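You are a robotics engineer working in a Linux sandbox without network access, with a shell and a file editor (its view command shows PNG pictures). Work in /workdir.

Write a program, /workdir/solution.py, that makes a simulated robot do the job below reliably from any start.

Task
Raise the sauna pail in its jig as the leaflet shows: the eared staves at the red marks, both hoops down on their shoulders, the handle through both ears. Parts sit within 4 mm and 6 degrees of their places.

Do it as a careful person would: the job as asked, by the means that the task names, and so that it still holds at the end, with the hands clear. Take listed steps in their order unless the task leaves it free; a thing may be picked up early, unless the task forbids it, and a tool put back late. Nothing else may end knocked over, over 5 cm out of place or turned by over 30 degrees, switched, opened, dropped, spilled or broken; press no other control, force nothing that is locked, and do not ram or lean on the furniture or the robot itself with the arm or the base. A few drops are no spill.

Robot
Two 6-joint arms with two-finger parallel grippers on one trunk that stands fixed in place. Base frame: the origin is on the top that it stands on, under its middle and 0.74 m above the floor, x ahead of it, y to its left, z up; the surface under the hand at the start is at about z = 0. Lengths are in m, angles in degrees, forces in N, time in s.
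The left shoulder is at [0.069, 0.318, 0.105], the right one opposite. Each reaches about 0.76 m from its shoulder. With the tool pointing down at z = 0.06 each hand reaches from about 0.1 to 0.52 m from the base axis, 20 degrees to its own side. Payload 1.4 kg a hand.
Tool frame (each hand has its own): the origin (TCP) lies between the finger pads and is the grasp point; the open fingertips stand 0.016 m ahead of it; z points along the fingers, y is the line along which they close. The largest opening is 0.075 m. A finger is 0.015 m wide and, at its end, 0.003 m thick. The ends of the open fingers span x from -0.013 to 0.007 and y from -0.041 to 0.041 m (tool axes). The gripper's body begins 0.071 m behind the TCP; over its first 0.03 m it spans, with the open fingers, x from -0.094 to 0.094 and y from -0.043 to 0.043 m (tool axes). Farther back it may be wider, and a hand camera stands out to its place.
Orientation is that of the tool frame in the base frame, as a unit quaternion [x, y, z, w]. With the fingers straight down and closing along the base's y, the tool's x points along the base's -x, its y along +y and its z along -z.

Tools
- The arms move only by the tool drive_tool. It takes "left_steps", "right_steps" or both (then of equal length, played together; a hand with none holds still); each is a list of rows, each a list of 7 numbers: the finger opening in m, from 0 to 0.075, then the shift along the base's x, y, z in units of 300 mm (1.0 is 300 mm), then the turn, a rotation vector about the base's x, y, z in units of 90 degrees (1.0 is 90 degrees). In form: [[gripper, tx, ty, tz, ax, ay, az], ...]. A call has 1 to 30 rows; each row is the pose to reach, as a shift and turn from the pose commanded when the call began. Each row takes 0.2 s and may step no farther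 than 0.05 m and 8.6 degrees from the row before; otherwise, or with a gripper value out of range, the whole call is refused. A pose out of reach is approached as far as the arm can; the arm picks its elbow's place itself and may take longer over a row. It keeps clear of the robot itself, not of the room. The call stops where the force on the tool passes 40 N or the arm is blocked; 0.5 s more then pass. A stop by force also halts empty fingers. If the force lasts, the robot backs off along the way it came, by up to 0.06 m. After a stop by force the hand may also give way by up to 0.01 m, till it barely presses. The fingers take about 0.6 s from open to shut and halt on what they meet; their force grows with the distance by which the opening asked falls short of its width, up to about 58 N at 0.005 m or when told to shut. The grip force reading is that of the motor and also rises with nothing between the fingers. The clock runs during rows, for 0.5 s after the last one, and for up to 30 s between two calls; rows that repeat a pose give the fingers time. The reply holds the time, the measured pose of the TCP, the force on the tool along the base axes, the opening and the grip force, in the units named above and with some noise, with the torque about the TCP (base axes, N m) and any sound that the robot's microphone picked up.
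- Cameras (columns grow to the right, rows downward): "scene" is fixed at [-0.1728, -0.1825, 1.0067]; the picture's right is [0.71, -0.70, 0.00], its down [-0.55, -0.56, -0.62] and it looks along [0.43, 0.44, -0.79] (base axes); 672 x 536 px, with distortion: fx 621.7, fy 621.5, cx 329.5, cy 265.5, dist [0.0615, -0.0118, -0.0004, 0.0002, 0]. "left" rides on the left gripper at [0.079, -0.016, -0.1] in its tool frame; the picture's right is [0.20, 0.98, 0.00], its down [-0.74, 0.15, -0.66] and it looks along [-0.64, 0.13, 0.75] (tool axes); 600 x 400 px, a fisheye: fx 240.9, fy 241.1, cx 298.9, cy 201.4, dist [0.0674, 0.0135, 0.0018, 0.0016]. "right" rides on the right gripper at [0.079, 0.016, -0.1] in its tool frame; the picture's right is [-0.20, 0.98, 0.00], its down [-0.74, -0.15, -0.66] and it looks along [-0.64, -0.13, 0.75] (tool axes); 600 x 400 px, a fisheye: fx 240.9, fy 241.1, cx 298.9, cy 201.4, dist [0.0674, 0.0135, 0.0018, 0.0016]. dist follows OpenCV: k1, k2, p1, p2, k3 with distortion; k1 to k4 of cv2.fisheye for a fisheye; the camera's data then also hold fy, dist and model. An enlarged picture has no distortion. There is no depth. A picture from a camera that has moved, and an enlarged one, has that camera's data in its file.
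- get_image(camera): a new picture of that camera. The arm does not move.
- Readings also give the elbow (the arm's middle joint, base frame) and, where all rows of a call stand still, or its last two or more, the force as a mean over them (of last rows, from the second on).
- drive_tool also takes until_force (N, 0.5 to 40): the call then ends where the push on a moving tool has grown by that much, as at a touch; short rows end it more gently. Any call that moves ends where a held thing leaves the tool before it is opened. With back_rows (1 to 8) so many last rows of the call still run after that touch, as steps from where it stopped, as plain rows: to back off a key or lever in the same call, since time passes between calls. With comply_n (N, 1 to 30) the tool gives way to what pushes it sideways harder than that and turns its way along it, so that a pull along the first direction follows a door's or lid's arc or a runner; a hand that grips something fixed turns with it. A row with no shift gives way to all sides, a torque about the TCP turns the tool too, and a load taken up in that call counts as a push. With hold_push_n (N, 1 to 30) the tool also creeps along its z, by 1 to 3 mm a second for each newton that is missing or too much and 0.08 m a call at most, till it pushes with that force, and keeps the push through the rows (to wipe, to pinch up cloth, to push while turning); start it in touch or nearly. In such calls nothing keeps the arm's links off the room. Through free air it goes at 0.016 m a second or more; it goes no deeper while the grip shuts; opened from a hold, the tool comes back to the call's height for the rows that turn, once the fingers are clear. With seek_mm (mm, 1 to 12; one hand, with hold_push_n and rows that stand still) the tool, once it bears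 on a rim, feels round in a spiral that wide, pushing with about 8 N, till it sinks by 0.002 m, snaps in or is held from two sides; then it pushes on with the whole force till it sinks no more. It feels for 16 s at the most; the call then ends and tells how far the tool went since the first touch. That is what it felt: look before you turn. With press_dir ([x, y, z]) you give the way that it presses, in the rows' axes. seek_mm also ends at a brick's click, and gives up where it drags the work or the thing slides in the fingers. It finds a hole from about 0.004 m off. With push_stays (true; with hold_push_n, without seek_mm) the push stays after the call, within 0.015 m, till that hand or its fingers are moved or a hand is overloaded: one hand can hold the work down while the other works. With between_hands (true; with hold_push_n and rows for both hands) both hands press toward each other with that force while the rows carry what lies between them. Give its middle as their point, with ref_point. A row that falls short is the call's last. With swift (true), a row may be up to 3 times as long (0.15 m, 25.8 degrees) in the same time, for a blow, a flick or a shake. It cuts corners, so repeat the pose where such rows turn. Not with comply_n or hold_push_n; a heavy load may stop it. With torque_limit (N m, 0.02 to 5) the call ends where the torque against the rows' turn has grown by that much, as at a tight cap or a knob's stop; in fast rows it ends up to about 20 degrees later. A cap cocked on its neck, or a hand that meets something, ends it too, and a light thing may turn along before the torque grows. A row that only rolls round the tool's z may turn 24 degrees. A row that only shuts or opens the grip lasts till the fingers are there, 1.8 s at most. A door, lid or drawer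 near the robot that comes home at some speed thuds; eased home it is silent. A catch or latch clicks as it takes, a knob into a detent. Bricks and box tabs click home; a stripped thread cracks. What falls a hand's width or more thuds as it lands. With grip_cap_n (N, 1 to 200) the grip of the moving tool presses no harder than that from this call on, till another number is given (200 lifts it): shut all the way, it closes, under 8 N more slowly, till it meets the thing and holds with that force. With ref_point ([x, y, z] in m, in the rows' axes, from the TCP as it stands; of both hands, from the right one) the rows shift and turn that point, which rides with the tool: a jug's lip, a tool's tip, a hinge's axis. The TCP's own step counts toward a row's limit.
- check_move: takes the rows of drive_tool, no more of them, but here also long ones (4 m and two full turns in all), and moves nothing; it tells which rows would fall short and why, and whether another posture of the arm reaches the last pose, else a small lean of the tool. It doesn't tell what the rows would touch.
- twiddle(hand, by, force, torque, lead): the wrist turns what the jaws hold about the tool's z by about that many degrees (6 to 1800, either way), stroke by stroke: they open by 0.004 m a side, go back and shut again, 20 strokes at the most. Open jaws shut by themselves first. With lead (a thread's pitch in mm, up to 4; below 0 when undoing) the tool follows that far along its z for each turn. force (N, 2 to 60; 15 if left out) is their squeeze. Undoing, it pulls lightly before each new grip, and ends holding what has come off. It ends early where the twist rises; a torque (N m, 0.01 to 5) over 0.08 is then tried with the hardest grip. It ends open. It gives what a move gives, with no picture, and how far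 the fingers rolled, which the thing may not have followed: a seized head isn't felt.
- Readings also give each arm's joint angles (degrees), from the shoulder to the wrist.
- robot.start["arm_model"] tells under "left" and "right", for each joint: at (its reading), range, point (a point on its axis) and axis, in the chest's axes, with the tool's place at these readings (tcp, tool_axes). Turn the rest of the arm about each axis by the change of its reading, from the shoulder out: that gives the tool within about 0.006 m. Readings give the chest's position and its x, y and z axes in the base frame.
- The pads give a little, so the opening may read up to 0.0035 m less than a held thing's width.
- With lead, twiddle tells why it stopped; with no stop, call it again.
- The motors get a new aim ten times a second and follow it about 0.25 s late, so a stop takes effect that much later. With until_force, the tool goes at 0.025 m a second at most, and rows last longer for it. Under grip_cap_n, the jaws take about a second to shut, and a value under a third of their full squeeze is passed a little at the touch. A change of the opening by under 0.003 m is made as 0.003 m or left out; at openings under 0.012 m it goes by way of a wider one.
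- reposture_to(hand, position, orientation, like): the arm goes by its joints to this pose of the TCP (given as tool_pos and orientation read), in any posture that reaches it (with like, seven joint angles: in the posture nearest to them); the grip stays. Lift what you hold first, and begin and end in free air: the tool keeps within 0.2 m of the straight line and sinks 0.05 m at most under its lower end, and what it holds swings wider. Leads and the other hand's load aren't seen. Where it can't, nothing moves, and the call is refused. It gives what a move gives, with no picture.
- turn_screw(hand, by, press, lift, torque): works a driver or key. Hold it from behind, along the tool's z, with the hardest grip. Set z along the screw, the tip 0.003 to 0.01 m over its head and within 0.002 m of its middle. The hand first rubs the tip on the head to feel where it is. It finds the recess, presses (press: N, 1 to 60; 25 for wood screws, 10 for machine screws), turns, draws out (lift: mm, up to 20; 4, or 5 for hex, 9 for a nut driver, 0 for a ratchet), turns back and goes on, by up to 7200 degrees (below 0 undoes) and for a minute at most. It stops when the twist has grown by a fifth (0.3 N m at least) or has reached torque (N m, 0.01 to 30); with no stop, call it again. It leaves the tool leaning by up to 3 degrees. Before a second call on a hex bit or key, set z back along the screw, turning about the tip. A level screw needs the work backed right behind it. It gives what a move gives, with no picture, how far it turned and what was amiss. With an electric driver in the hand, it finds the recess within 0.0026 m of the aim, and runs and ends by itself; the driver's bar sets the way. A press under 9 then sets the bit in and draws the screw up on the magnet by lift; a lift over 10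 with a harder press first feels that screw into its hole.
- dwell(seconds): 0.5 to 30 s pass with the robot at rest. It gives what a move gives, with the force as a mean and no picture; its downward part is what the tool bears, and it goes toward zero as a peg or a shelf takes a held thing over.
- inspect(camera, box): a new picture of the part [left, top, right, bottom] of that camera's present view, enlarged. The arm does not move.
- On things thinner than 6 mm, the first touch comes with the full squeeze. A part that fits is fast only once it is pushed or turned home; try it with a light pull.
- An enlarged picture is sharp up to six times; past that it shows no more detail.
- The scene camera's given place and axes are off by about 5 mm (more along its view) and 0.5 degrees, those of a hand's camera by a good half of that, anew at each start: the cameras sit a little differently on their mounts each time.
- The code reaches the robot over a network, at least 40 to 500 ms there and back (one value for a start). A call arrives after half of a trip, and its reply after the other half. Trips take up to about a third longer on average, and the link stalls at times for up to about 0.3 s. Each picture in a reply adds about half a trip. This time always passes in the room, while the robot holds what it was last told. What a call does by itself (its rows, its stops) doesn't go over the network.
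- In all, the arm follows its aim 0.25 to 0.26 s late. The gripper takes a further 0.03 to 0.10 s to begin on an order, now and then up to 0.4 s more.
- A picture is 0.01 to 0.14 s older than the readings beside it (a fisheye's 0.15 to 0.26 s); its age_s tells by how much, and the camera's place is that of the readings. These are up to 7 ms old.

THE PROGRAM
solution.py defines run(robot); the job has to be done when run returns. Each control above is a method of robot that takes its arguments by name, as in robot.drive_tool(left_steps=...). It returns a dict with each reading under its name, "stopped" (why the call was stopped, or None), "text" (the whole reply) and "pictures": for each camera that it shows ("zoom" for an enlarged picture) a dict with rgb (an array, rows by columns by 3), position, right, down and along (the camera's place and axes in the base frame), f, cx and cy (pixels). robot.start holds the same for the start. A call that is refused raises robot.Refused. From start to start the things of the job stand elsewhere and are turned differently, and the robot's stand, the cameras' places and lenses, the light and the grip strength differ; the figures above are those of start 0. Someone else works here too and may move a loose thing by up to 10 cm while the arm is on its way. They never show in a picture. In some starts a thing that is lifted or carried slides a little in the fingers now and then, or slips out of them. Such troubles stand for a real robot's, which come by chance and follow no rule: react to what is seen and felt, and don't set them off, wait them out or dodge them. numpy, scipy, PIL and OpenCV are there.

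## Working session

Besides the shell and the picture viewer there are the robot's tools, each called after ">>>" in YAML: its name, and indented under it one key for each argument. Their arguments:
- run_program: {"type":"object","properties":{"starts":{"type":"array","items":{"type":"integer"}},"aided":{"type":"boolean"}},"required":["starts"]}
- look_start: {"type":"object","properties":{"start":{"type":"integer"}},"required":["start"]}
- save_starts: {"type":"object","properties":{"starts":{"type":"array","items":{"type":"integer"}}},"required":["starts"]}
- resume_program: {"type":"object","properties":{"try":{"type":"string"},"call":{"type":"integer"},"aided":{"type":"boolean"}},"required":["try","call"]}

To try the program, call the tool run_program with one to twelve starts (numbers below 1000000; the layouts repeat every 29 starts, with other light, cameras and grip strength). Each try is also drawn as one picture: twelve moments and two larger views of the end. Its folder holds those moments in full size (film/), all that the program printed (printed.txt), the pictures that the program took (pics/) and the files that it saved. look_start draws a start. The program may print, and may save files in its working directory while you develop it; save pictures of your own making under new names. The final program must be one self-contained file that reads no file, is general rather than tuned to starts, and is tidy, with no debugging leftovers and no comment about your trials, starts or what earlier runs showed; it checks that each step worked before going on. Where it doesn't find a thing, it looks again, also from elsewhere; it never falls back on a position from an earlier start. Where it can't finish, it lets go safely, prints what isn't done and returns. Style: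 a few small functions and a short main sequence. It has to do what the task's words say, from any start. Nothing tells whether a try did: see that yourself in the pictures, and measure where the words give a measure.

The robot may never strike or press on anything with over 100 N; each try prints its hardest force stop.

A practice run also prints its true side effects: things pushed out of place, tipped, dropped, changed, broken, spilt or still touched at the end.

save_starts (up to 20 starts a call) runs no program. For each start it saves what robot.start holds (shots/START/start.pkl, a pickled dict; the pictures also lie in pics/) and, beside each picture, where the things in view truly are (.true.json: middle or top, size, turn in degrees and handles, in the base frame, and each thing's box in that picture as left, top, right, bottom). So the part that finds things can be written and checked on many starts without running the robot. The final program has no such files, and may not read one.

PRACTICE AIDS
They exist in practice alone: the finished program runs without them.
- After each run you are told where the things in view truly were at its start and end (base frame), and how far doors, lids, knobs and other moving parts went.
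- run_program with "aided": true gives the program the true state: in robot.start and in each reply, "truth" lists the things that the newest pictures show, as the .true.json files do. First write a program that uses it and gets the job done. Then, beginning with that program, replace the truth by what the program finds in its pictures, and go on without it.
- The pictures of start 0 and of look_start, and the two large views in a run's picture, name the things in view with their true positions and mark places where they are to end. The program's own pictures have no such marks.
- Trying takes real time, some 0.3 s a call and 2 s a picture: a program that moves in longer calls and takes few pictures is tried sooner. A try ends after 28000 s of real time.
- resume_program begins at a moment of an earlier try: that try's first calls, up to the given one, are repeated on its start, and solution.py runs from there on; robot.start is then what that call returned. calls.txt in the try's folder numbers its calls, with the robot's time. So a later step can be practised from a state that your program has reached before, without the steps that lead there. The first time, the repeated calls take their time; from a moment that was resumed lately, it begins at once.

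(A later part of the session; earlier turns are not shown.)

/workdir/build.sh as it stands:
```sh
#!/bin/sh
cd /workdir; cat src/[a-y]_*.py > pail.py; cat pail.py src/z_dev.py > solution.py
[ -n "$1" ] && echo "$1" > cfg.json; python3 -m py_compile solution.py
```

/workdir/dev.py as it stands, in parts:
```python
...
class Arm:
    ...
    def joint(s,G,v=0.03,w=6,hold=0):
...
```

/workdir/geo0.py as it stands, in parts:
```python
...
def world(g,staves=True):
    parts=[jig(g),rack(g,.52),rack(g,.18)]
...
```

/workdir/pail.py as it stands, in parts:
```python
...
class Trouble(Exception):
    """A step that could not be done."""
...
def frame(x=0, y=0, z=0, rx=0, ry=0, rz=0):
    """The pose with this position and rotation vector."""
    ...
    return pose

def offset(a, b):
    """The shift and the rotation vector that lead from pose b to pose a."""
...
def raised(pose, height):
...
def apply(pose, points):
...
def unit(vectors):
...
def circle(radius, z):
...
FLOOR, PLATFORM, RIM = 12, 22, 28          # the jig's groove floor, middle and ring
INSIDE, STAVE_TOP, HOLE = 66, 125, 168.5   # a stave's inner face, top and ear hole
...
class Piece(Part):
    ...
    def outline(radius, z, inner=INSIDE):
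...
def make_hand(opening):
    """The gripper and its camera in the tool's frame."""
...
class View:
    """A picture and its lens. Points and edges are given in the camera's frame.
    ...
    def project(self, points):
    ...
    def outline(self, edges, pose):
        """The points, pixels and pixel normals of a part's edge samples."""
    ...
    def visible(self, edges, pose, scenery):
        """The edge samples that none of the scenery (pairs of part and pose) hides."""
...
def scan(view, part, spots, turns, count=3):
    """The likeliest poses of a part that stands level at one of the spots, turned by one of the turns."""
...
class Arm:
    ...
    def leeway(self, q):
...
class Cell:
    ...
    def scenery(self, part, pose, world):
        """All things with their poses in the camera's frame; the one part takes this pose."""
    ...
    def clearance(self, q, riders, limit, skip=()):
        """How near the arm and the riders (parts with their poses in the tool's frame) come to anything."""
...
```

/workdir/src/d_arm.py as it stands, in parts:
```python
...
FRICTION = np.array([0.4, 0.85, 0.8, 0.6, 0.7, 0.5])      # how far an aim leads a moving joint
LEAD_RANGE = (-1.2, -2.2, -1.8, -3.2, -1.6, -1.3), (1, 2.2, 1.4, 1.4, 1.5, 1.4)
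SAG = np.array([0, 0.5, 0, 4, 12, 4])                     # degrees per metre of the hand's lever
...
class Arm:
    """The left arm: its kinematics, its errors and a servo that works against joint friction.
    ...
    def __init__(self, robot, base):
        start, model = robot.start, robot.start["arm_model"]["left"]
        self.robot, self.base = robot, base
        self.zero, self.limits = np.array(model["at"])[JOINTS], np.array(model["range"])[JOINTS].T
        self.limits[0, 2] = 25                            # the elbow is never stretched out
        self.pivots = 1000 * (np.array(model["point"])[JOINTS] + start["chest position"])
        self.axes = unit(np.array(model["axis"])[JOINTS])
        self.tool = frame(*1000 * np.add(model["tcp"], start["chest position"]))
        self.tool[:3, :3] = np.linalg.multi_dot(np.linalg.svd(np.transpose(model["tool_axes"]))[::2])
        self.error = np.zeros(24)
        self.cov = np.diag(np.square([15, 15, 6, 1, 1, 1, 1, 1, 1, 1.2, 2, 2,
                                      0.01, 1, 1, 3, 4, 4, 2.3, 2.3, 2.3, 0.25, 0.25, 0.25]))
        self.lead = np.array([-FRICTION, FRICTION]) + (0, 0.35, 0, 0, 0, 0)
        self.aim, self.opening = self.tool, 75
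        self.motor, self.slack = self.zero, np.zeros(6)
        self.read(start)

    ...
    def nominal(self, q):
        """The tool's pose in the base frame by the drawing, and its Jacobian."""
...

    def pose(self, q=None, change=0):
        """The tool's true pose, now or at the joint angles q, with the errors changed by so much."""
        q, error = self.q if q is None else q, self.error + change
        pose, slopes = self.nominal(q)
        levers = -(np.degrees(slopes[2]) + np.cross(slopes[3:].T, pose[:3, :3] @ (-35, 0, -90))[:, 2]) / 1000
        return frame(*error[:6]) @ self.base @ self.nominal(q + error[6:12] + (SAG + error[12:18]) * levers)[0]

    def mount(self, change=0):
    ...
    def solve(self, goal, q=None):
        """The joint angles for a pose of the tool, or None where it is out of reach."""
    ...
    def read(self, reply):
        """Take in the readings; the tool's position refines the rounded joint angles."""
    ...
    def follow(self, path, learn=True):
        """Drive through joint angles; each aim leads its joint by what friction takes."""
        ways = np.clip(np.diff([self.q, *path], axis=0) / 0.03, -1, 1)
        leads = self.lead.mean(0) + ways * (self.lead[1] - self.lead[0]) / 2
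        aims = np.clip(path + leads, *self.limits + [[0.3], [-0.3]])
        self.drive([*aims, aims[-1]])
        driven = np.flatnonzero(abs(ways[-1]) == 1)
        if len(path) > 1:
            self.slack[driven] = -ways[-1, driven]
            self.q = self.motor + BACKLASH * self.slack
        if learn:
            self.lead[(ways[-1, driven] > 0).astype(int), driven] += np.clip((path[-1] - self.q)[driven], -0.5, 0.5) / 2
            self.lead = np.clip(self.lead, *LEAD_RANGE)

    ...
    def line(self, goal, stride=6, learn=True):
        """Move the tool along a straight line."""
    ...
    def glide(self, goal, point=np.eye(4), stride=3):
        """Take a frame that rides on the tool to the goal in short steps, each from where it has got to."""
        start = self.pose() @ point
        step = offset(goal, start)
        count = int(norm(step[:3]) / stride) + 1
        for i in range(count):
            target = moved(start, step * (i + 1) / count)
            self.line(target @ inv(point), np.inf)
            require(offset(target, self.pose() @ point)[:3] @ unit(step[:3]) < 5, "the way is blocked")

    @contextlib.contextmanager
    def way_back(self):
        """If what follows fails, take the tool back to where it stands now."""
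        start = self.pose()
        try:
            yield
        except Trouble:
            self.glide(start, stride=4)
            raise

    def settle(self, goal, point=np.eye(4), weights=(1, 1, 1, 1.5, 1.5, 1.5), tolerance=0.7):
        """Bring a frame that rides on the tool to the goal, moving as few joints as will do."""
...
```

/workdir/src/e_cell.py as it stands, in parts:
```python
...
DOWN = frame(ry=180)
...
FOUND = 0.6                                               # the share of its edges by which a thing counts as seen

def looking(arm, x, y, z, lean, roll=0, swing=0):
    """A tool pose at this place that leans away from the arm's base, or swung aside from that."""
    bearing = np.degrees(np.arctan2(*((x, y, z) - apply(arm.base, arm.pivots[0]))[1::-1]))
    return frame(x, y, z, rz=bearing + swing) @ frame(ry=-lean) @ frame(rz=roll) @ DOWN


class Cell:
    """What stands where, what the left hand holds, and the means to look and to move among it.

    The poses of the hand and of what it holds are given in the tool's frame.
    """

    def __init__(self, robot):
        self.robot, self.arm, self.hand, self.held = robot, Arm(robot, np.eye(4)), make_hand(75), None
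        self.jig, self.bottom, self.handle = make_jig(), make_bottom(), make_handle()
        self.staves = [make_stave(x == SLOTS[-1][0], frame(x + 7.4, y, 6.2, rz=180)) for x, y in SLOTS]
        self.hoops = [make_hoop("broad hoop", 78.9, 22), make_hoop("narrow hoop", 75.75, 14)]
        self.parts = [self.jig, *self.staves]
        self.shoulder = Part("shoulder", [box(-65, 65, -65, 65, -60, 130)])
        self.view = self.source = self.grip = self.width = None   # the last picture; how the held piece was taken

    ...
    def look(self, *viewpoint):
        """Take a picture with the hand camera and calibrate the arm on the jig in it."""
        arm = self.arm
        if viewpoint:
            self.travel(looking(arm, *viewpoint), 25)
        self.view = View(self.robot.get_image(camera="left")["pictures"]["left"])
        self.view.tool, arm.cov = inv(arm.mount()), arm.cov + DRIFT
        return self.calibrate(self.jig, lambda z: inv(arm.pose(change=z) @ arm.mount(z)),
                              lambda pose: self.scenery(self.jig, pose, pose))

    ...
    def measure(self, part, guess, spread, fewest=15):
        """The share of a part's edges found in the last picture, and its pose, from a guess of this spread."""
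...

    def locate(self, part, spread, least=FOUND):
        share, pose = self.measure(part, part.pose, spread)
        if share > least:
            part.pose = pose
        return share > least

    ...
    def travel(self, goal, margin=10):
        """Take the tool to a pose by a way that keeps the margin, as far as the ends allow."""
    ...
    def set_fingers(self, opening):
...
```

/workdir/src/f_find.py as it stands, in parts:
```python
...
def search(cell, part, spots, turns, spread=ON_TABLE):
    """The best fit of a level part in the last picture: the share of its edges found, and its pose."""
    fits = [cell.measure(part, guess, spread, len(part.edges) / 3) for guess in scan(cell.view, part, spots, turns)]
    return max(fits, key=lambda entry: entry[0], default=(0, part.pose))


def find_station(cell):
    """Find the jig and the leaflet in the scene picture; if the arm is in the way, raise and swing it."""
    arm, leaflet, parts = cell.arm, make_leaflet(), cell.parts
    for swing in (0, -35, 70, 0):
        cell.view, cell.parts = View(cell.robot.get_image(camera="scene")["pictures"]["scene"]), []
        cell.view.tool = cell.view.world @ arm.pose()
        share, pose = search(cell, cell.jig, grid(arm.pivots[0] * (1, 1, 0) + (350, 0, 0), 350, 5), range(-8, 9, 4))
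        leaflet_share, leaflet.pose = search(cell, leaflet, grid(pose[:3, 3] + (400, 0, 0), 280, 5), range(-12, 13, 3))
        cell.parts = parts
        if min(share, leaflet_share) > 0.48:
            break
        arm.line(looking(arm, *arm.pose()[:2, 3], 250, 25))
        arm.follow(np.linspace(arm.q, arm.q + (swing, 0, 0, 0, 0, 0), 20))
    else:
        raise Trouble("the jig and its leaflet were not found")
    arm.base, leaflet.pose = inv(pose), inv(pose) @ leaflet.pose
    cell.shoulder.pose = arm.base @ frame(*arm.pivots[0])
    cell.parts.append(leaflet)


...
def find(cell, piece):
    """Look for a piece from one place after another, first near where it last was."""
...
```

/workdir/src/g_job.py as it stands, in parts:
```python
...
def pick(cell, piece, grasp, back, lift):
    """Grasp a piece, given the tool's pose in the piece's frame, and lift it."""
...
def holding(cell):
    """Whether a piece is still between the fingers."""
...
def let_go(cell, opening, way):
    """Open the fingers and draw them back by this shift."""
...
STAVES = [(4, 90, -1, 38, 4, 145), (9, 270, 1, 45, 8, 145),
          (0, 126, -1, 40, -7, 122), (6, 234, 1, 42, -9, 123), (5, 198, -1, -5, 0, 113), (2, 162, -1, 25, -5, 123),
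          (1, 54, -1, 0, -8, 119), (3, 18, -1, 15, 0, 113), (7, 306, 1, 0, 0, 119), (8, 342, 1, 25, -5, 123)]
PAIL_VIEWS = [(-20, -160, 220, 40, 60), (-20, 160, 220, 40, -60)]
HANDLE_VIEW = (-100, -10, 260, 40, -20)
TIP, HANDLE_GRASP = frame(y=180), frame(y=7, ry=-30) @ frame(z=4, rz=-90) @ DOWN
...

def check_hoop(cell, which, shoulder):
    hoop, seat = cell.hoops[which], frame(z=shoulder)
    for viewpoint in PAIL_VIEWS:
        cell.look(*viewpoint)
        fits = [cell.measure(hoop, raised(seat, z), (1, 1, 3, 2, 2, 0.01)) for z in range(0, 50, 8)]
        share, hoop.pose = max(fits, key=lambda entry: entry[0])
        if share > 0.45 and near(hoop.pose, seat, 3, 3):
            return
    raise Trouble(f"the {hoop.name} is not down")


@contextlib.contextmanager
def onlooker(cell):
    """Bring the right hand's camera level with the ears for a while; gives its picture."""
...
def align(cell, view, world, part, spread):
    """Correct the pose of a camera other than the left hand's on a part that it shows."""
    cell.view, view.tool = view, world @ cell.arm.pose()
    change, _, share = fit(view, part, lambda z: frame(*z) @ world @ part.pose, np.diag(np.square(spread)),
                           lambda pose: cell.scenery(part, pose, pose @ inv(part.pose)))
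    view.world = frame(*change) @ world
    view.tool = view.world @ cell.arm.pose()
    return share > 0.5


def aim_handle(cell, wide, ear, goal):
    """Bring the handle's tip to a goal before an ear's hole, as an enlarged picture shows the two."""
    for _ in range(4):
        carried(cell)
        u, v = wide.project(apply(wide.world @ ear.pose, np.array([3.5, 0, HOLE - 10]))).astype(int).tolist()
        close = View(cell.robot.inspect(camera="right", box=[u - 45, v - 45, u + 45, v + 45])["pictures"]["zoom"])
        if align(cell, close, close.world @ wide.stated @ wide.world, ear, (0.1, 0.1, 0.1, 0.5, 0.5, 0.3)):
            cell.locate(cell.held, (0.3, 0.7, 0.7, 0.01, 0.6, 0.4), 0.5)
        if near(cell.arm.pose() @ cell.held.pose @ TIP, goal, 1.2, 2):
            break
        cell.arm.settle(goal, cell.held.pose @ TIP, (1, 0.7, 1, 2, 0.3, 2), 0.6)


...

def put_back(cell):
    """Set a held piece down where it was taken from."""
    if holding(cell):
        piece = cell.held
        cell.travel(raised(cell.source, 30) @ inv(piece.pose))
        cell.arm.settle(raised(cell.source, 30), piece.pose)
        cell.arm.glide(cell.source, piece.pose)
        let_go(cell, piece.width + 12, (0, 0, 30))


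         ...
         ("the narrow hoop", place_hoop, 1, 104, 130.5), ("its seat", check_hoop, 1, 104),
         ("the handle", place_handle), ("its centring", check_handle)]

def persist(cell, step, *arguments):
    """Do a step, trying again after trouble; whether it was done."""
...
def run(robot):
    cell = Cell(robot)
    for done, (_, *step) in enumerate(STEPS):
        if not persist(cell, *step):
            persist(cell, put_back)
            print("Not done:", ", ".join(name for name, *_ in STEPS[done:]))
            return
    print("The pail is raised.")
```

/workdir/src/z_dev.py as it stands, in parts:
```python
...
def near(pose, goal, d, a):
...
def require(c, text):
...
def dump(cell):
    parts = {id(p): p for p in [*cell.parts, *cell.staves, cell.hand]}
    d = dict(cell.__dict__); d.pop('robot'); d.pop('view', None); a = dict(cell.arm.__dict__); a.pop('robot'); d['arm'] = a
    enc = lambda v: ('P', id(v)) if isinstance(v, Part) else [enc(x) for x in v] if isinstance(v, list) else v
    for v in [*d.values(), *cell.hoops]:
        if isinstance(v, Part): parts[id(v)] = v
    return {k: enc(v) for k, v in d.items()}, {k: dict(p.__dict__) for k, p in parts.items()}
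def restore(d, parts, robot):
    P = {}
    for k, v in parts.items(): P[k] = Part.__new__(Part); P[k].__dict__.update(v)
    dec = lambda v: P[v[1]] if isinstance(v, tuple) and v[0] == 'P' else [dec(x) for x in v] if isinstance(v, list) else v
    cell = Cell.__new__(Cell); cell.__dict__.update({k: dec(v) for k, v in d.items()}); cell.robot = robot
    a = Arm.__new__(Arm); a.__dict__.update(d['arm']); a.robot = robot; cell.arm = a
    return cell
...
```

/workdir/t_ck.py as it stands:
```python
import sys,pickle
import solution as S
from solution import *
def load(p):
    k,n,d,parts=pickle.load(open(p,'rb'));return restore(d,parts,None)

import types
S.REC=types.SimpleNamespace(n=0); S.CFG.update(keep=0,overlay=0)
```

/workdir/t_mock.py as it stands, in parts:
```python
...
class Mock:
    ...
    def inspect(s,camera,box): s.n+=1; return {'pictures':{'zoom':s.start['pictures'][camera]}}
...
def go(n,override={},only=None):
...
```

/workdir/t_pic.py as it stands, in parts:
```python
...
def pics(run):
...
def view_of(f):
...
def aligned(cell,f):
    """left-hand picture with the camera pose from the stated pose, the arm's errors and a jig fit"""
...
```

```bash
cd /workdir; python3 - <<'E'
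import re
def sub(f,a,b):
    s=open(f).read(); assert s.count(a)==1,(f,a,s.count(a)); open(f,'w').write(s.replace(a,b))
f='src/d_arm.py'
sub(f,'''LEAD_RANGE =''','''LOAD = np.array([0, 3, 0, 0, 0, 0])                       # how that grows per metre of the hand's lever
LEAD_RANGE =''')
sub(f,'''    def pose(self, q=None, change=0):
        """The tool's true pose, now or at the joint angles q, with the errors changed by so much."""
        q, error = self.q if q is None else q, self.error + change
        pose, slopes = self.nominal(q)
        levers = -(np.degrees(slopes[2]) + np.cross(slopes[3:].T, pose[:3, :3] @ (-35, 0, -90))[:, 2]) / 1000
        return frame(*error[:6]) @ self.base @ self.nominal(q + error[6:12] + (SAG + error[12:18]) * levers)[0]
''','''    def levers(self, q):
        """The lever, in metres, with which the hand's weight pulls on each joint."""
        pose, slopes = self.nominal(q)
        return -(np.degrees(slopes[2]) + np.cross(slopes[3:].T, pose[:3, :3] @ (-35, 0, -90))[:, 2]) / 1000

    def pose(self, q=None, change=0):
        """The tool's true pose, now or at the joint angles q, with the errors changed by so much."""
        q, error = self.q if q is None else q, self.error + change
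        bent = q + error[6:12] + (SAG + error[12:18]) * self.levers(q)
        return frame(*error[:6]) @ self.base @ self.nominal(bent)[0]
''')
sub(f,'''        leads = self.lead.mean(0) + ways * (self.lead[1] - self.lead[0]) / 2
        aims = np.clip(path + leads, *self.limits + [[0.3], [-0.3]])
''','''        friction = (self.lead[1] - self.lead[0]) / 2 + LOAD * (self.levers(path[-1]) - 0.25)
        aims = np.clip(path + self.lead.mean(0) + ways * friction, *self.limits + [[0.3], [-0.3]])
''')
sub(f,'''np.array([-FRICTION, FRICTION]) + (0, 0.35, 0, 0, 0, 0)''','''np.array([-FRICTION, FRICTION])''')
f='src/e_cell.py'
sub(f,'''class Cell:''','''def vantage(arm, x, y, z, lean, roll):
    """The same, leaning further if the wrist needs it."""
    poses = [looking(arm, x, y, z, more, roll) for more in range(lean, 60, 4)]
    return next((pose for pose in poses if arm.solve(raised(pose, 5)) is not None), poses[0])


class Cell:''')
sub(f,'self.travel(looking(arm, *viewpoint), 25)','self.travel(vantage(arm, *viewpoint), 25)')
sub(f,'''        self.parts = [self.jig, *self.staves]
''','''        self.ears, self.parts = {-1: self.staves[9], 1: self.staves[4]}, [self.jig, *self.staves]
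''')
sub(f,'''    def locate(self, part, spread, least=FOUND):
        share, pose = self.measure(part, part.pose, spread)
        if share > least:
''','''    def locate(self, part, spread, least=FOUND, guesses=()):
        """Correct a part's pose by the last picture, starting from it or from the guesses; whether it was seen."""
        share, pose = best_of(self.measure(part, guess, spread) for guess in guesses or [part.pose])
        if share > least:
''')
sub(f,'''def looking(''','''def best_of(fits):
    return max(fits, key=lambda entry: entry[0], default=(0, np.eye(4)))


def looking(''')
f='src/f_find.py'
sub(f,'''    fits = [cell.measure(part, guess, spread, len(part.edges) / 3) for guess in scan(cell.view, part, spots, turns)]
    return max(fits, key=lambda entry: entry[0], default=(0, part.pose))
''','''    guesses = scan(cell.view, part, spots, turns)
    return best_of(cell.measure(part, guess, spread, len(part.edges) / 3) for guess in guesses)
''')
sub(f,'arm.line(looking(arm, *arm.pose()[:2, 3], 250, 25))','arm.line(vantage(arm, *arm.pose()[:2, 3], 250, 25, 0))')
f='src/g_job.py'
s=open(f).read()
a=s.index('def check_hoop'); b=s.index('@contextlib.contextmanager\ndef onlooker')
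s=s[:a]+'''def check_hoop(cell, which, shoulder):
    hoop, seat = cell.hoops[which], frame(z=shoulder)
    for viewpoint in PAIL_VIEWS:
        cell.look(*viewpoint)
        seen = cell.locate(hoop, (1, 1, 3, 2, 2, 0.01), 0.45, [raised(seat, z) for z in range(0, 50, 8)])
        if seen and near(hoop.pose, seat, 4, 3):
            return
    raise Trouble(f"the {hoop.name} is not down")


'''+s[b:]
s=s.replace("    return share > 0.5\n","    return share > 0.45\n")
a=s.index('def aim_handle'); b=s.index('def put_back')
s=s[:a]+'''def hole(ear):
    return apply(ear.pose, np.array([3.5, 0, HOLE]))


def ear_line(cell):
    """The frame over the jig's middle whose y axis runs through the ears' holes."""
    first, way = hole(cell.ears[-1]), unit(hole(cell.ears[1]) - hole(cell.ears[-1]))
    return frame(*first - way * first[1] / way[1], *np.degrees(np.cross((0, 1, 0), way)))


def locate_ear(cell, side):
    """Find an eared stave, which may have tipped inward over the bottom's edge."""
    pivot = frame(rz=90 * side) @ frame(INSIDE, 0, FLOOR + 21)
    guesses = [pivot @ frame(ry=-lean) @ frame(z=-21) for lean in (0, 2, 4, 6)]
    return cell.locate(cell.ears[side], (0.5, 1, 0.3, 0.5, 1, 1), 0.5, guesses)


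def aim_handle(cell, wide, side, y):
    """Bring the handle's tip before an ear's hole, as the left camera and an enlarged right picture show them."""
    arm, handle, ear = cell.arm, cell.handle, cell.ears[side]
    u, v = wide.project(apply(wide.world, hole(ear) - (0, 0, 10))).astype(int).tolist()
    for _ in range(5):
        require(holding(cell), "the handle slipped out of the fingers")
        cell.look()
        cell.locate(handle, (3, 1, 0.05, 0.01, 0.02, 1.5))
        close = View(cell.robot.inspect(camera="right", box=[u - 45, v - 45, u + 45, v + 45])["pictures"]["zoom"])
        align(cell, close, close.world @ wide.stated @ wide.world, ear, (0.1, 0.1, 0.1, 0.6, 0.6, 0.3))
        seen = cell.locate(handle, (0.3, 0.3, 4, 0.01, 2.5, 0.5), 0.45)
        cell.locate(cell.ears[1], (0.1, 1.5, 0.3, 0.7, 0.05, 0.3), 0.55)
        goal = ear_line(cell) @ frame(y=y)
        if seen and near(arm.pose() @ handle.pose @ TIP, goal, 1.3, 2):
            return
        arm.settle(goal, handle.pose @ TIP, (1, 0.7, 1, 2, 0.3, 2), 0.6)
    raise Trouble("the handle's tip is not seen before the hole")


def place_handle(cell):
    arm, handle = cell.arm, cell.handle
    cell.look(*PAIL_VIEWS[0])
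    for side in cell.ears:
        locate_ear(cell, side)
    if not holding(cell):
        find(cell, handle)
        pick(cell, handle, HANDLE_GRASP, 30, 40)
    cell.travel(ear_line(cell) @ frame(y=-90) @ inv(handle.pose @ TIP), 12)
    with onlooker(cell) as wide, arm.way_back():
        for side, before, beyond in ((-1, -79, 56), (1, 60, 86)):
            aim_handle(cell, wide, side, before)
            arm.glide(ear_line(cell) @ frame(y=beyond), handle.pose @ TIP)
    arm.settle(ear_line(cell) @ frame(y=86), handle.pose @ TIP, (0.5, 0.7, 0.5, 1, 0.1, 1), 1.2)
    let_go(cell, 26, (0, -25, 0))


def straddle(side, inner, outer):
    """The opening and the tool's pose with one fingertip over the handle and one at its end, this far out."""
    opening = min(75, (outer - inner) / np.cos(np.radians(25)))
    fingertip = frame(z=FLOOR + HOLE, ry=-35) @ frame(0, side * inner, 13, rx=-25 * side)
    return opening, fingertip @ frame(0, side * opening / 2, 16) @ DOWN


def right_ear(cell, side, inner, outer):
    """Pinch an ear's inner face and the handle's end, now this far out, to where they belong."""
    arm, stages = cell.arm, np.linspace((inner - 10, outer + 4), (INSIDE - 3, 90), 4)
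    opening, pose = straddle(side, *stages[0])
    cell.set_fingers(opening)
    cell.travel(pose @ frame(z=-30))
    cell.look()
    arm.settle(pose @ frame(z=-30), tolerance=1.5)
    for tips in stages:
        opening, pose = straddle(side, *tips)
        arm.line(pose)
        arm.settle(pose, weights=(0.5, 1, 1, 1, 0.5, 0.5), tolerance=0.9)
        cell.set_fingers(opening)
    cell.set_fingers(opening + 14)
    arm.line(pose @ frame(z=-30))


def true_handle(cell):
    """Sliding the handle drags the ears along: right them, and centre it between them."""
    handle = cell.handle
    for _ in range(4):
        cell.look(*HANDLE_VIEW)
        require(all([locate_ear(cell, side) for side in cell.ears]), "the ears are not seen")
        guesses = [ear_line(cell) @ frame(y=y) for y in range(-102, -80, 4)]
        require(cell.locate(handle, (0.7, 2, 0.5, 0.3, 0.01, 0.3), 0.5, guesses), "the handle is not seen in the ears")
        shift = handle.pose[1, 3] + 90
        faces = {side: abs(hole(ear)[1]) - 3.5 for side, ear in cell.ears.items()}
        if min(faces.values()) > INSIDE - 4 and abs(shift) < 2.5:
            return
        side = max(faces, key=lambda s: s * shift - faces[s])
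        right_ear(cell, side, faces[side], 90 + side * shift)
    raise Trouble("the handle does not lie midway in upright ears")


'''+s[b:]
s=s.replace('("its centring", check_handle)','("its centring", true_handle)')
s=s.replace('''            persist(cell, put_back)
''','''            persist(cell, put_back)
            persist(cell, Cell.look, *HANDLE_VIEW)
''')
open(f,'w').write(s)
f='src/z_dev.py'
sub(f,"    a = Arm.__new__(Arm)","    cell.ears = {-1: cell.staves[9], 1: cell.staves[4]}\n    a = Arm.__new__(Arm)")
sub(f,"d.pop('robot'); d.pop('view', None);","d.pop('robot'); d.pop('view', None); d.pop('ears');")
E
./build.sh '{"keep":0}'
cat > t_rod2.py <<'E'
from t_pic import *
def test(run,view_n,wide_n,pairs):
    P=pics(run); cell=load(f'runs/{run}/ck17.pkl'); h=cell.handle; arm=cell.arm
    aligned(cell,P[view_n])
    for s in cell.ears: print('before',hole(cell.ears[s]),locate_ear(cell,s),hole(cell.ears[s]))
    cell.parts=[p for p in cell.parts if p is not h]; cell.held=h; h.pose=inv(HANDLE_GRASP); cell.hand=make_hand(12.5)
    for i,(l,z,e) in enumerate(pairs):
        for rep in range(2):
            aligned(cell,P[l]); left=cell.view
            s,h.pose=cell.measure(h,h.pose,(3,1,.05,.01,.02,1.5)); print(l,'left',round(s,2),offset(h.pose@HANDLE_GRASP,np.eye(4)))
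            if i==0 and rep==0:
                wide=view_of(P[wide_n]); print('wide',align(cell,wide,wide.world@inv(arm.base),cell.jig,(10,10,10,3,3,3)))
            close=view_of(P[z]); ok=align(cell,close,close.world@wide.stated@wide.world,cell.ears[e],(0.1,0.1,0.1,0.6,0.6,0.3))
            s,h.pose=cell.measure(h,h.pose,(0.3, 0.3, 4, 0.01, 2.5, 0.5)); f=cell.ears[1]
            s2,p=cell.measure(f,f.pose,(0.1, 1.5, 0.3, 0.7, 0.05, 0.3))
            if s2>.55: f.pose=p
            print(z,'zoom',ok,round(s,2),offset(h.pose@HANDLE_GRASP,np.eye(4)),'far',round(s2,2),hole(f),'tip',offset(inv(ear_line(cell))@arm.pose()@h.pose@TIP,np.eye(4)))
test('025_start7',521,538,[(539,540,-1),(552,553,-1),(598,599,1),(607,608,1)])
test('025_start11',544,563,[(564,565,-1),(570,571,-1)])
run='025_start7';P=pics(run); cell=load(f'runs/{run}/ck18.pkl'); h=cell.handle
for n in (625,648,666,684):
    aligned(cell,P[n]); print(n,[(locate_ear(cell,s),hole(e)) for s,e in cell.ears.items()])
    print([(round(s,2),p[:3,3]) for s,p in (cell.measure(h,ear_line(cell) @ frame(y=y),(0.7, 2, 0.5, 0.3, 0.01, 0.3)) for y in range(-102,-80,4))])
E
python3 t_rod2.py
```

```text
before [  0.32 -69.59 180.66] True [  0.53 -68.96 180.59]
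before [ -3.16  69.99 180.22] True [  1.66  69.7  180.49]
539 left 0.7 [ 0.35 -0.81  0.01  0.   -0.   -0.35]
wide True
540 zoom True 0.89 [ 0.34 -0.84  1.89 -0.    0.42 -0.45] far 0.78 [  2.04  69.73 180.76] tip [  1.47 -88.12  -1.11   0.83   0.2    1.64]
539 left 0.91 [-1.26 -0.48  1.9  -0.    0.42 -0.38]
540 zoom True 0.87 [-1.25 -0.57  2.07 -0.    0.39 -0.39] far 0.81 [  2.03  69.75 180.83] tip [  1.99 -89.73  -1.04   0.82   0.19   1.56]
552 left 0.9 [-1.46 -0.37  2.08 -0.    0.39 -0.46]
553 zoom True 0.8 [-1.3  -0.36  2.49 -0.    0.44 -0.53] far 0.76 [  2.1   69.75 180.41] tip [  0.75 -78.71   0.08  -0.17   0.41   1.88]
552 left 0.93 [-1.81 -0.24  2.49 -0.    0.44 -0.53]
553 zoom True 0.8 [-1.64 -0.21  2.57 -0.    0.45 -0.54] far 0.76 [  2.1   69.76 180.33] tip [  0.86 -79.05   0.16  -0.14   0.41   1.9 ]
598 left 0.8 [-1.93 -0.27  2.58 -0.    0.45 -0.61]
599 zoom True 0.74 [-1.89 -0.17  1.46  0.   -0.1  -0.38] far 0.79 [  2.1   69.78 180.31] tip [-2.4  49.73 -1.01 -0.69  0.21  1.37]
598 left 0.64 [-0.96 -0.57  1.47  0.   -0.1  -0.46]
599 zoom True 0.74 [-0.92 -0.49  1.33  0.   -0.14 -0.34] far 0.79 [  2.11  69.8  180.3 ] tip [-2.62 50.63 -1.03 -0.68  0.2   1.31]
607 left 0.72 [-0.86 -0.59  1.34  0.   -0.14 -0.52]
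608 zoom True 0.35 [-0.71 -0.55  0.92 -0.02  4.48  0.09] far 0.58 [  2.09  69.81 180.25] tip [-5.99 61.32 13.52  4.07  0.55  3.28]
607 left 0.64 [-0.91 -0.69  0.92  0.05  4.48 -1.55]
608 zoom True 0.32 [-0.84 -0.69  0.47 -0.01  8.47 -1.45] far 0.56 [  2.07  69.82 180.25] tip [-16.32  59.81  22.04   6.78   0.57   6.6 ]
before [  0.57 -69.62 179.83] True [  1.95 -68.   180.61]
before [ -0.79  69.36 181.06] True [  0.04  69.67 180.47]
564 left 0.89 [ 0.22 -0.78 -0.    0.    0.    0.32]
wide True
565 zoom True 0.71 [ 0.18 -0.8   2.84  0.01  4.67  0.04] far 0.82 [  3.19  69.66 180.23] tip [ -5.24 -93.77   6.3    3.42  -0.33   4.1 ]
564 left 0.92 [-2.74 -0.36  2.84  0.03  4.66 -0.35]
565 zoom True 0.71 [-2.69 -0.37  3.2   0.01  4.61  0.18] far 0.81 [  3.22  69.67 180.11] tip [ -4.24 -96.57   6.26   3.48  -0.35   4.  ]
570 left 0.92 [-3.05 -0.36  3.21  0.03  4.61 -0.32]
571 zoom True 0.75 [-3.02 -0.35  3.37  0.01  4.58  0.11] far 0.85 [  3.31  69.68 180.12] tip [ -3.51 -83.53   6.04   3.88  -0.46   3.88]
570 left 0.92 [-3.2  -0.33  3.38  0.03  4.58 -0.33]
571 zoom True 0.74 [-3.17 -0.31  3.3   0.01  4.59  0.15] far 0.86 [  3.28  69.7  180.36] tip [ -3.47 -83.7    6.27   3.83  -0.48   3.83]
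625 [(np.True_, array([  2.13, -55.62, 180.26])), (np.True_, array([  0.28,  69.4 , 180.62]))]
[(np.float64(0.69), array([  3.37, -99.93, 179.89])), (np.float64(0.71), array([  3.87, -98.53, 179.76])), (np.float64(0.77), array([  2.89, -92.04, 180.25])), (np.float64(0.77), array([  3.01, -91.78, 180.23])), (np.float64(0.61), array([  2.89, -86.48, 179.97])), (np.float64(0.63), array([  2.82, -83.28, 180.04]))]
648 [(np.True_, array([ -0.46, -55.69, 180.18])), (np.True_, array([  0.65,  70.08, 180.55]))]
[(np.float64(0.73), array([ -0.35, -98.92, 179.49])), (np.float64(0.74), array([ -0.34, -98.79, 179.53])), (np.float64(0.76), array([ -0.78, -91.54, 179.87])), (np.float64(0.77), array([ -0.75, -91.33, 179.79])), (np.float64(0.62), array([ -0.68, -86.14, 179.69])), (np.float64(0.61), array([ -0.66, -80.93, 179.68]))]
666 [(np.True_, array([ -0.92, -55.53, 180.13])), (np.True_, array([  1.08,  70.38, 180.62]))]
[(np.float64(0.7), array([  -1.32, -102.69,  179.95])), (np.float64(0.75), array([ -0.75, -98.06, 179.62])), (np.float64(0.65), array([ -1.35, -92.82, 179.92])), (np.float64(0.8), array([ -1.2 , -89.83, 179.88])), (np.float64(0.66), array([ -1.1 , -84.22, 179.86])), (np.float64(0.64), array([ -1.26, -83.48, 179.83]))]
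684 [(np.True_, array([ -1.53, -56.46, 180.18])), (np.True_, array([ -0.31,  69.46, 180.66]))]
[(np.float64(0.75), array([ -1.41, -99.44, 179.49])), (np.float64(0.76), array([ -1.27, -98.84, 179.49])), (np.float64(0.69), array([ -2.09, -96.12, 179.83])), (np.float64(0.86), array([ -1.5 , -89.13, 179.67])), (np.float64(0.86), array([ -1.52, -89.04, 179.67])), (np.float64(0.64), array([ -1.65, -81.28, 179.73]))]
```

```bash
cd /workdir; cat > t_show.py <<'E'
from t_pic import *
run=sys.argv[1]; P=pics(run); x0,y0,x1,y1,k=map(int,sys.argv[2:7])
ims=[cv2.resize(cv2.imread(P[int(n)])[y0:y1,x0:x1],None,fx=k,fy=k,interpolation=cv2.INTER_CUBIC) for n in sys.argv[7:]]
cv2.imwrite('v/a.png',np.vstack(ims))
E
python3 t_show.py 025_start7 130 90 470 260 3 666 684
```

```text
(no output)
```

View /workdir/v/a.png

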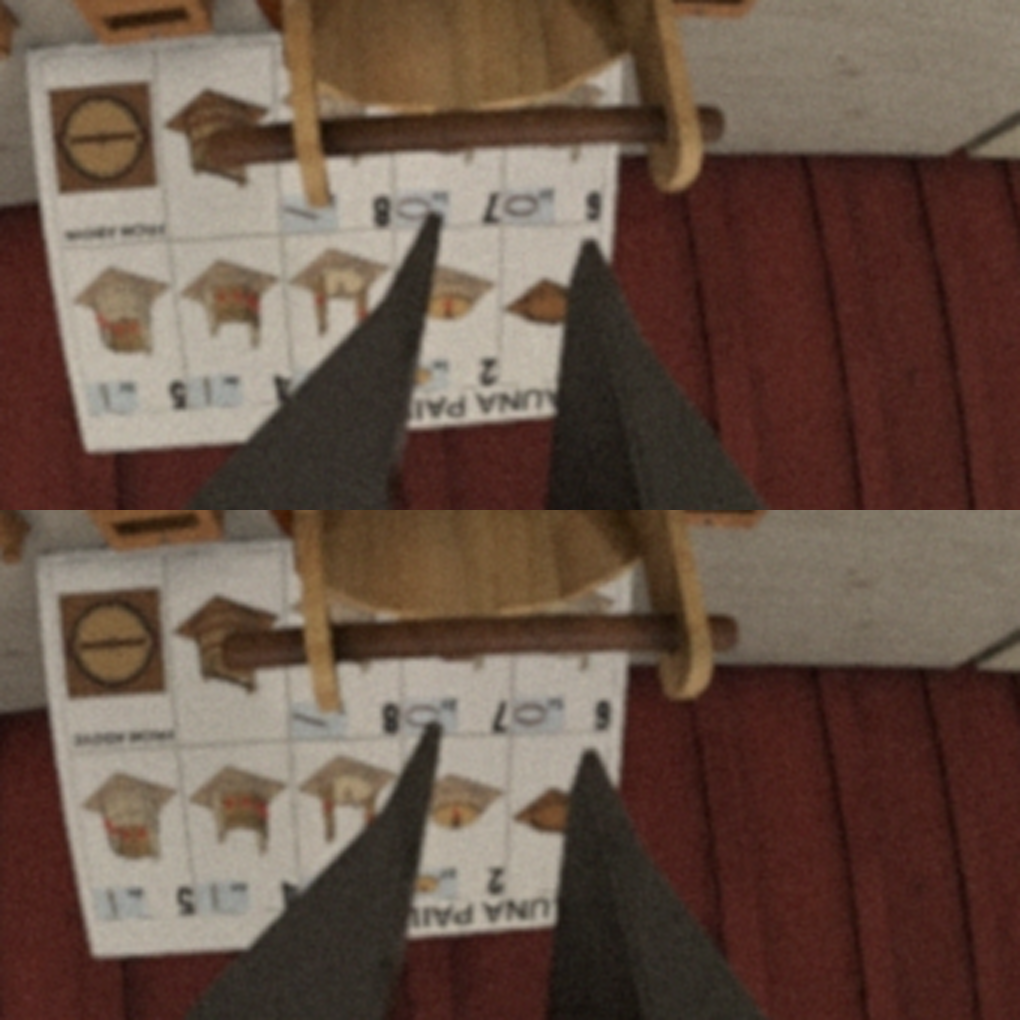

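```bash
cd /workdir; cat > t_rod3.py <<'E'
from t_pic import *
run='025_start7';P=pics(run); cell=load(f'runs/{run}/ck18.pkl'); h=cell.handle; out=[]
for n in (625,648,666,684):
    aligned(cell,P[n]); [locate_ear(cell,s) for s in cell.ears]
    cell.locate(h,(0.7, 2, 0.5, 0.3, 0.01, 0.3),.5,[ear_line(cell) @ frame(y=y) for y in range(-102,-80,4)]); print(h.pose[:3,3])
    v=cell.view; k=6; im=cv2.resize(v.rgb[:,:,::-1],None,fx=k,fy=k,interpolation=cv2.INTER_CUBIC); pose=v.world@h.pose
    e=v.visible(h.edges,pose,cell.scenery(h,pose,v.world))
    for p in v.outline(e,pose)[1]: cv2.circle(im,tuple(np.round((p*k+(k-1)/2)*16).astype(int)),20,(0,255,0),-1,cv2.LINE_AA,4)
    cs=(v.project(apply(pose,np.array([[0,5,0],[0,175,0.]])))*k).astype(int)
    out.append(np.hstack([im[y-100:y+100,x-200:x+200] for x,y in cs]))
cv2.imwrite('v/a.png',np.vstack(out))
E
python3 t_rod3.py
```

```text
[  3.05 -91.41 180.12]
[ -0.31 -98.92 179.5 ]
[ -0.99 -89.97 179.86]
[ -1.48 -89.17 179.63]
```

View /workdir/v/a.png

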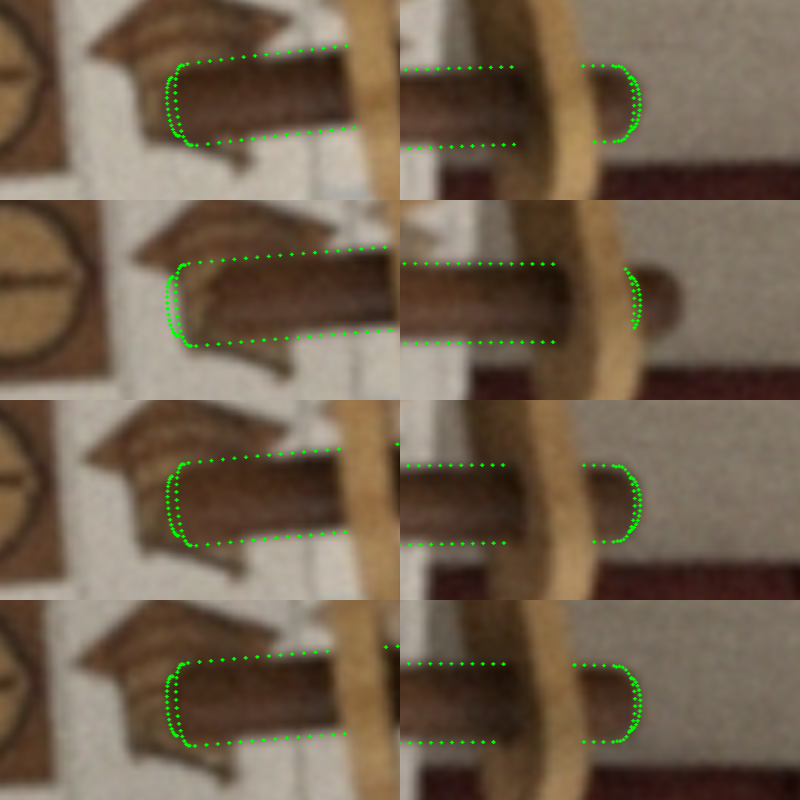

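```bash
cd /workdir; cat > t_rod4.py <<'E'
from t_pic import *
run='025_start7';P=pics(run); cell=load(f'runs/{run}/ck18.pkl'); h=cell.handle; out=[]
h.edges=h.edges[abs(h.edges[:,1]-90)>60]
for n in (625,648,666,684):
    aligned(cell,P[n]); [locate_ear(cell,s) for s in cell.ears]
    for rep in range(2): print(n,[(float(round(s,2)),float(round(p[1,3],1))) for s,p in (cell.measure(h,ear_line(cell) @ frame(y=y),(0.7, 1.2, 0.5, 0.3, 0.01, 0.3)) for y in range(-103,-80,3))])
E
python3 t_rod4.py
```

```text
625 [(0.37, -102.7), (0.51, -98.7), (0.55, -98.2), (0.68, -92.3), (0.68, -92.0), (0.68, -91.3), (0.36, -83.6), (0.34, -83.1)]
625 [(0.37, -102.7), (0.51, -98.7), (0.55, -98.2), (0.68, -92.3), (0.68, -92.0), (0.68, -91.3), (0.36, -83.6), (0.34, -83.1)]
648 [(0.41, -103.8), (0.54, -98.9), (0.52, -98.6), (0.64, -91.9), (0.66, -91.6), (0.63, -90.9), (0.25, -86.0), (0.22, -80.8)]
648 [(0.41, -103.8), (0.54, -98.9), (0.52, -98.6), (0.64, -91.9), (0.66, -91.6), (0.63, -90.9), (0.25, -86.0), (0.22, -80.8)]
666 [(0.41, -103.1), (0.59, -98.1), (0.57, -98.0), (0.39, -95.5), (0.69, -89.8), (0.68, -89.6), (0.33, -83.9), (0.33, -83.4)]
666 [(0.41, -103.1), (0.59, -98.1), (0.57, -98.0), (0.39, -95.5), (0.69, -89.8), (0.68, -89.6), (0.33, -83.9), (0.33, -83.4)]
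684 [(0.43, -103.4), (0.62, -99.0), (0.59, -98.6), (0.5, -96.3), (0.76, -89.1), (0.81, -89.0), (0.79, -88.9), (0.35, -81.4)]
684 [(0.43, -103.4), (0.62, -99.0), (0.59, -98.6), (0.5, -96.3), (0.76, -89.1), (0.81, -89.0), (0.79, -88.9), (0.35, -81.4)]
```

```bash
cd /workdir; python3 - <<'E'
def sub(f,a,b):
    s=open(f).read(); assert s.count(a)==1,(f,a,s.count(a)); open(f,'w').write(s.replace(a,b))
f='src/g_job.py'
sub(f,'''    handle = cell.handle
    for _ in range(4):
''','''    handle = cell.handle
    handle.edges = handle.edges[abs(handle.edges[:, 1] - 90) > 60]      # only its ends tell where it lies
    for _ in range(4):
''')
sub(f,'''range(-102, -80, 4)]''','''range(-97, -83, 3)]''')
sub(f,'(0.7, 2, 0.5, 0.3, 0.01, 0.3), 0.5','(0.7, 1.2, 0.5, 0.3, 0.01, 0.3), 0.5')
sub(f,'''        seen = cell.locate(handle, (0.3, 0.3, 4, 0.01, 2.5, 0.5), 0.45)
''','''        share, pose = best_of(cell.measure(handle, handle.pose, (0.3, 0.3, 1.6 * k, 0.01, k, 0.5)) for k in (0.6, 2.5))
        handle.pose = pose if share > 0.45 else handle.pose
''')
sub(f,'if seen and near(arm.pose() @ handle.pose @ TIP','if share > 0.45 and near(arm.pose() @ handle.pose @ TIP')
E
./build.sh '{"keep":0,"resume":"/workdir/runs/025_start7/ck18.pkl"}'
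cat > t_m4.py <<'E'
from t_mock import *
import t_mock
for n in map(int,sys.argv[1:]):
    cell=go(n,only=2); arm=cell.arm
    for (slot,angle,*_) in STAVES: cell.staves[slot].pose=frame(rz=angle)@frame(INSIDE,0,FLOOR)
    cell.handle.pose=frame(0,-94,180.5)
    for side in (-1,1):
        out=[]
        for tips in np.linspace((52-10,98),(63,90),4):
            o,p=straddle(side,*tips); q=arm.solve(p); q2=arm.solve(p@frame(z=-30))
            out.append((round(o),None if q is None else round(arm.leeway(q)),None if q2 is None else round(arm.leeway(q2)),None if q is None else round(cell.clearance(q,[(make_hand(o),np.eye(4))],20,[cell.ears[side]]),1)))
        print(side,out)
    right_ear(cell,-1,52,94); cell.look(*HANDLE_VIEW); right_ear(cell,1,52,94)
E
python3 t_m4.py 0 3 7 11 22
```

```text
start 0 calls 15 rows 188 time 2
-1 [(62, 18, 9, np.float64(5.1)), (51, 17, 8, np.float64(2.7)), (40, 16, 7, np.float64(-0.9)), (30, 16, 6, np.float64(-2.0))]
1 [(62, 4, None, np.float64(5.1)), (51, 4, None, np.float64(4.8)), (40, 3, None, np.float64(4.9)), (30, 2, None, np.float64(3.1))]Traceback (most recent call last):
  File "/workdir/t_m4.py", line 13, in <module>
    right_ear(cell,-1,52,94); cell.look(*HANDLE_VIEW); right_ear(cell,1,52,94)
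                                                       ~~~~~~~~~^^^^^^^^^^^^^^
  File "/workdir/pail.py", line 1046, in right_ear
    cell.travel(pose @ frame(z=-30))
    ~~~~~~~~~~~^^^^^^^^^^^^^^^^^^^^^
  File "/workdir/pail.py", line 717, in travel
    require(ends[1] is not None, "a pose is out of reach")
    ~~~~~~~^^^^^^^^^^^^^^^^^^^^^^^^^^^^^^^^^^^^^^^^^^^^^^^
  File "/workdir/pail.py", line 27, in require
    raise Trouble(complaint)
pail.Trouble: a pose is out of reach
```

```bash
cd /workdir; cat > t_m4.py <<'E'
from t_mock import *
import glob
def straddle(side, inner, outer, lean):
    opening = min(75, (outer - inner) / np.cos(np.radians(25)))
    fingertip = frame(z=FLOOR + HOLE, ry=-lean) @ frame(0, side * inner, 12, rx=-25 * side)
    return opening, fingertip @ frame(0, side * opening / 2, 16) @ DOWN
for n in sorted(int(d.split('/')[1]) for d in glob.glob('shots/*/start.pkl')):
    r=Mock(n); cell=Cell(r); arm=cell.arm; arm.base=frame(-300,-350); cell.shoulder.pose=arm.base@frame(*arm.pivots[0])
    out=[]
    for side in (-1,1):
      for lean in (35,42,50):
        w=[]
        for tips in np.linspace((52-10,98),(63,90),2):
            o,p=straddle(side,*tips,lean)
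            for q in (arm.solve(p),arm.solve(p@frame(z=-30))): w.append(-1 if q is None else round(arm.leeway(q)))
        out.append(min(w))
    print(n,apply(arm.base,arm.pivots[0]),out)
E
python3 t_m4.py | head -12
```

```text
0 [-240.1  -50.    63.9] [6, 10, 14, -1, -1, -1]
2 [-240.   -50.1   64. ] [6, 10, 14, -1, -1, -1]
3 [-239.9  -49.9   64.1] [6, 10, 14, -1, -1, -1]
5 [-240.   -50.    64.2] [6, 10, 14, -1, -1, -1]
6 [-239.8  -49.9   64.2] [6, 10, 14, -1, -1, -1]
7 [-239.7  -50.1   64.2] [6, 10, 14, -1, -1, -1]
8 [-240.1  -49.9   63.9] [6, 10, 14, -1, -1, -1]
9 [-240.1  -49.9   64.1] [6, 10, 14, -1, -1, -1]
10 [-239.9  -49.9   64.1] [6, 10, 14, -1, -1, -1]
11 [-240.1  -49.9   64.3] [6, 10, 14, -1, -1, -1]
12 [-240.1  -49.8   64. ] [6, 10, 14, -1, -1, -1]
14 [-239.9  -50.1   64.1] [6, 10, 14, -1, -1, -1]
```

```bash
cd /workdir; cat > t_m4.py <<'E'
from t_mock import *
def straddle(side, inner, outer, lean, tilt=25, swing=0):
    opening = min(75, (outer - inner) / np.cos(np.radians(tilt)))
    fingertip = frame(z=FLOOR + HOLE, ry=-lean) @ frame(0, side * inner, 12, rx=-tilt * side)@frame(rz=swing)
    return opening, fingertip @ frame(0, side * opening / 2, 16) @ DOWN
r=Mock(7); cell=Cell(r); arm=cell.arm; arm.base=frame(-300,-350); cell.shoulder.pose=arm.base@frame(*arm.pivots[0])
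print(arm.limits); arm.limits=arm.limits+[[-40],[40]]
for side in (-1,1):
  for lean in (20,35,50,65):
    for tilt in (25,18):
        o,p=straddle(side,63,90,lean,tilt); print(side,lean,tilt,arm.solve(p),arm.solve(p@frame(z=-30)))
E
python3 t_m4.py
```

```text
[[-148.  -88.   25.  -88.    2. -118.]
 [ 173.  118.  175.   88.  178.  118.]]
-1 20 25 [ 24.92  -6.19  95.63  83.52 121.36  27.48] [ 28.56  -4.45  87.91  91.7  121.73  31.71]
-1 20 18 [ 20.68  -9.52  96.52  80.48 114.16  21.26] [ 23.71  -8.28  88.94  88.18 114.78  24.52]
-1 35 25 [ 30.2  -18.14 108.04  72.19 129.33  31.92] [ 35.6  -16.87 101.55  81.75 130.79  38.67]
-1 35 18 [ 25.69 -22.74 109.73  68.05 121.39  24.47] [ 30.59 -22.3  103.49  76.7  123.36  29.78]
-1 50 25 [ 37.03 -29.2  120.51  61.18 139.66  36.22] [ 44.96 -27.28 114.42  74.35 142.8   47.75]
-1 50 18 [ 32.6  -35.37 123.04  55.77 131.21  27.2 ] [ 40.55 -34.87 117.41  67.17 135.64  36.3 ]
-1 65 25 [ 45.   -39.1  133.23  49.2  152.23  38.92] [ 55.84 -33.99 126.05  71.55 157.27  61.24]
-1 65 18 [ 41.26 -47.3  136.75  42.28 143.67  27.73] [ 53.35 -44.85 130.53  60.48 151.81  44.67]
1 20 25 [-42.46   9.17  79.68  94.88  58.19 -47.98] [-45.4   12.16  70.01 103.36  58.44 -51.42]
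1 20 18 [-39.85   4.03  83.24  89.28  63.19 -42.26] [-42.55   6.32  74.23  97.37  63.07 -45.27]
1 35 25 [-48.89   0.06  92.01  86.01  47.41 -56.18] [-53.15   2.38  84.41  95.16  47.43 -61.91]
1 35 18 [-46.78  -6.21  96.32  78.9   51.98 -48.8 ] [-51.01  -4.64  89.22  87.72  51.3  -54.1 ]
1 50 25 [-56.06  -6.55 103.27  79.51  35.02 -65.98] [-61.75  -3.75  96.72  91.25  35.06 -75.73]
1 50 18 [-54.74 -14.25 108.61  70.02  38.72 -55.85] [-60.79 -12.2  102.36  81.68  37.46 -65.32]
1 65 25 [-63.08  -9.45 112.89  77.2   21.71 -79.63] [-70.    -4.54 106.71  94.73  22.83 -97.15]
1 65 18 [-62.74 -19.39 120.01  62.53  24.04 -63.56] [-70.41 -14.75 113.34  81.62  22.9  -82.1 ]
```

```bash
cd /workdir; python3 - <<'E'
def sub(f,a,b):
    s=open(f).read(); assert s.count(a)>=1,(f,a,s.count(a)); open(f,'w').write(s.replace(a,b))
f='src/g_job.py'
sub(f,'np.cos(np.radians(25))','np.cos(np.radians(21))')
sub(f,'ry=-35) @ frame(0, side * inner, 13, rx=-25 * side)','ry=-43 - 9 * side) @ frame(0, side * inner, 11.5, rx=-21 * side)')
sub(f,'frame(z=-30)','frame(z=-25)')
E
./build.sh
cat > t_m4.py <<'E'
from t_mock import *
for n in map(int,sys.argv[1:]):
    cell=go(n,only=2); arm=cell.arm
    for (slot,angle,*_) in STAVES: cell.staves[slot].pose=frame(rz=angle)@frame(INSIDE,0,FLOOR)
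    cell.handle.pose=frame(0,-94,180.5)
    for side in (-1,1):
        out=[]
        for tips in np.linspace((52-10,98),(63,90),4):
            o,p=straddle(side,*tips); q=arm.solve(p); q2=arm.solve(p@frame(z=-25))
            out.append((round(o),None if q is None else round(arm.leeway(q)),None if q2 is None else round(arm.leeway(q2)),None if q is None else round(float(cell.clearance(q,[(make_hand(o),np.eye(4))],20,[cell.ears[side]])),1)))
        print(side,out)
    right_ear(cell,-1,52,94); cell.look(*HANDLE_VIEW); right_ear(cell,1,52,94)
E
python3 t_m4.py 7
```

```text
start 7 calls 15 rows 188 time 2
-1 [(60, 20, 13, 3.9), (50, 19, 12, 1.7), (39, 18, 11, -1.0), (29, 18, 10, -2.0)]
1 [(60, 18, 8, 3.9), (50, 17, 7, 3.6), (39, 16, 6, 4.0), (29, 15, 5, 3.1)]
```

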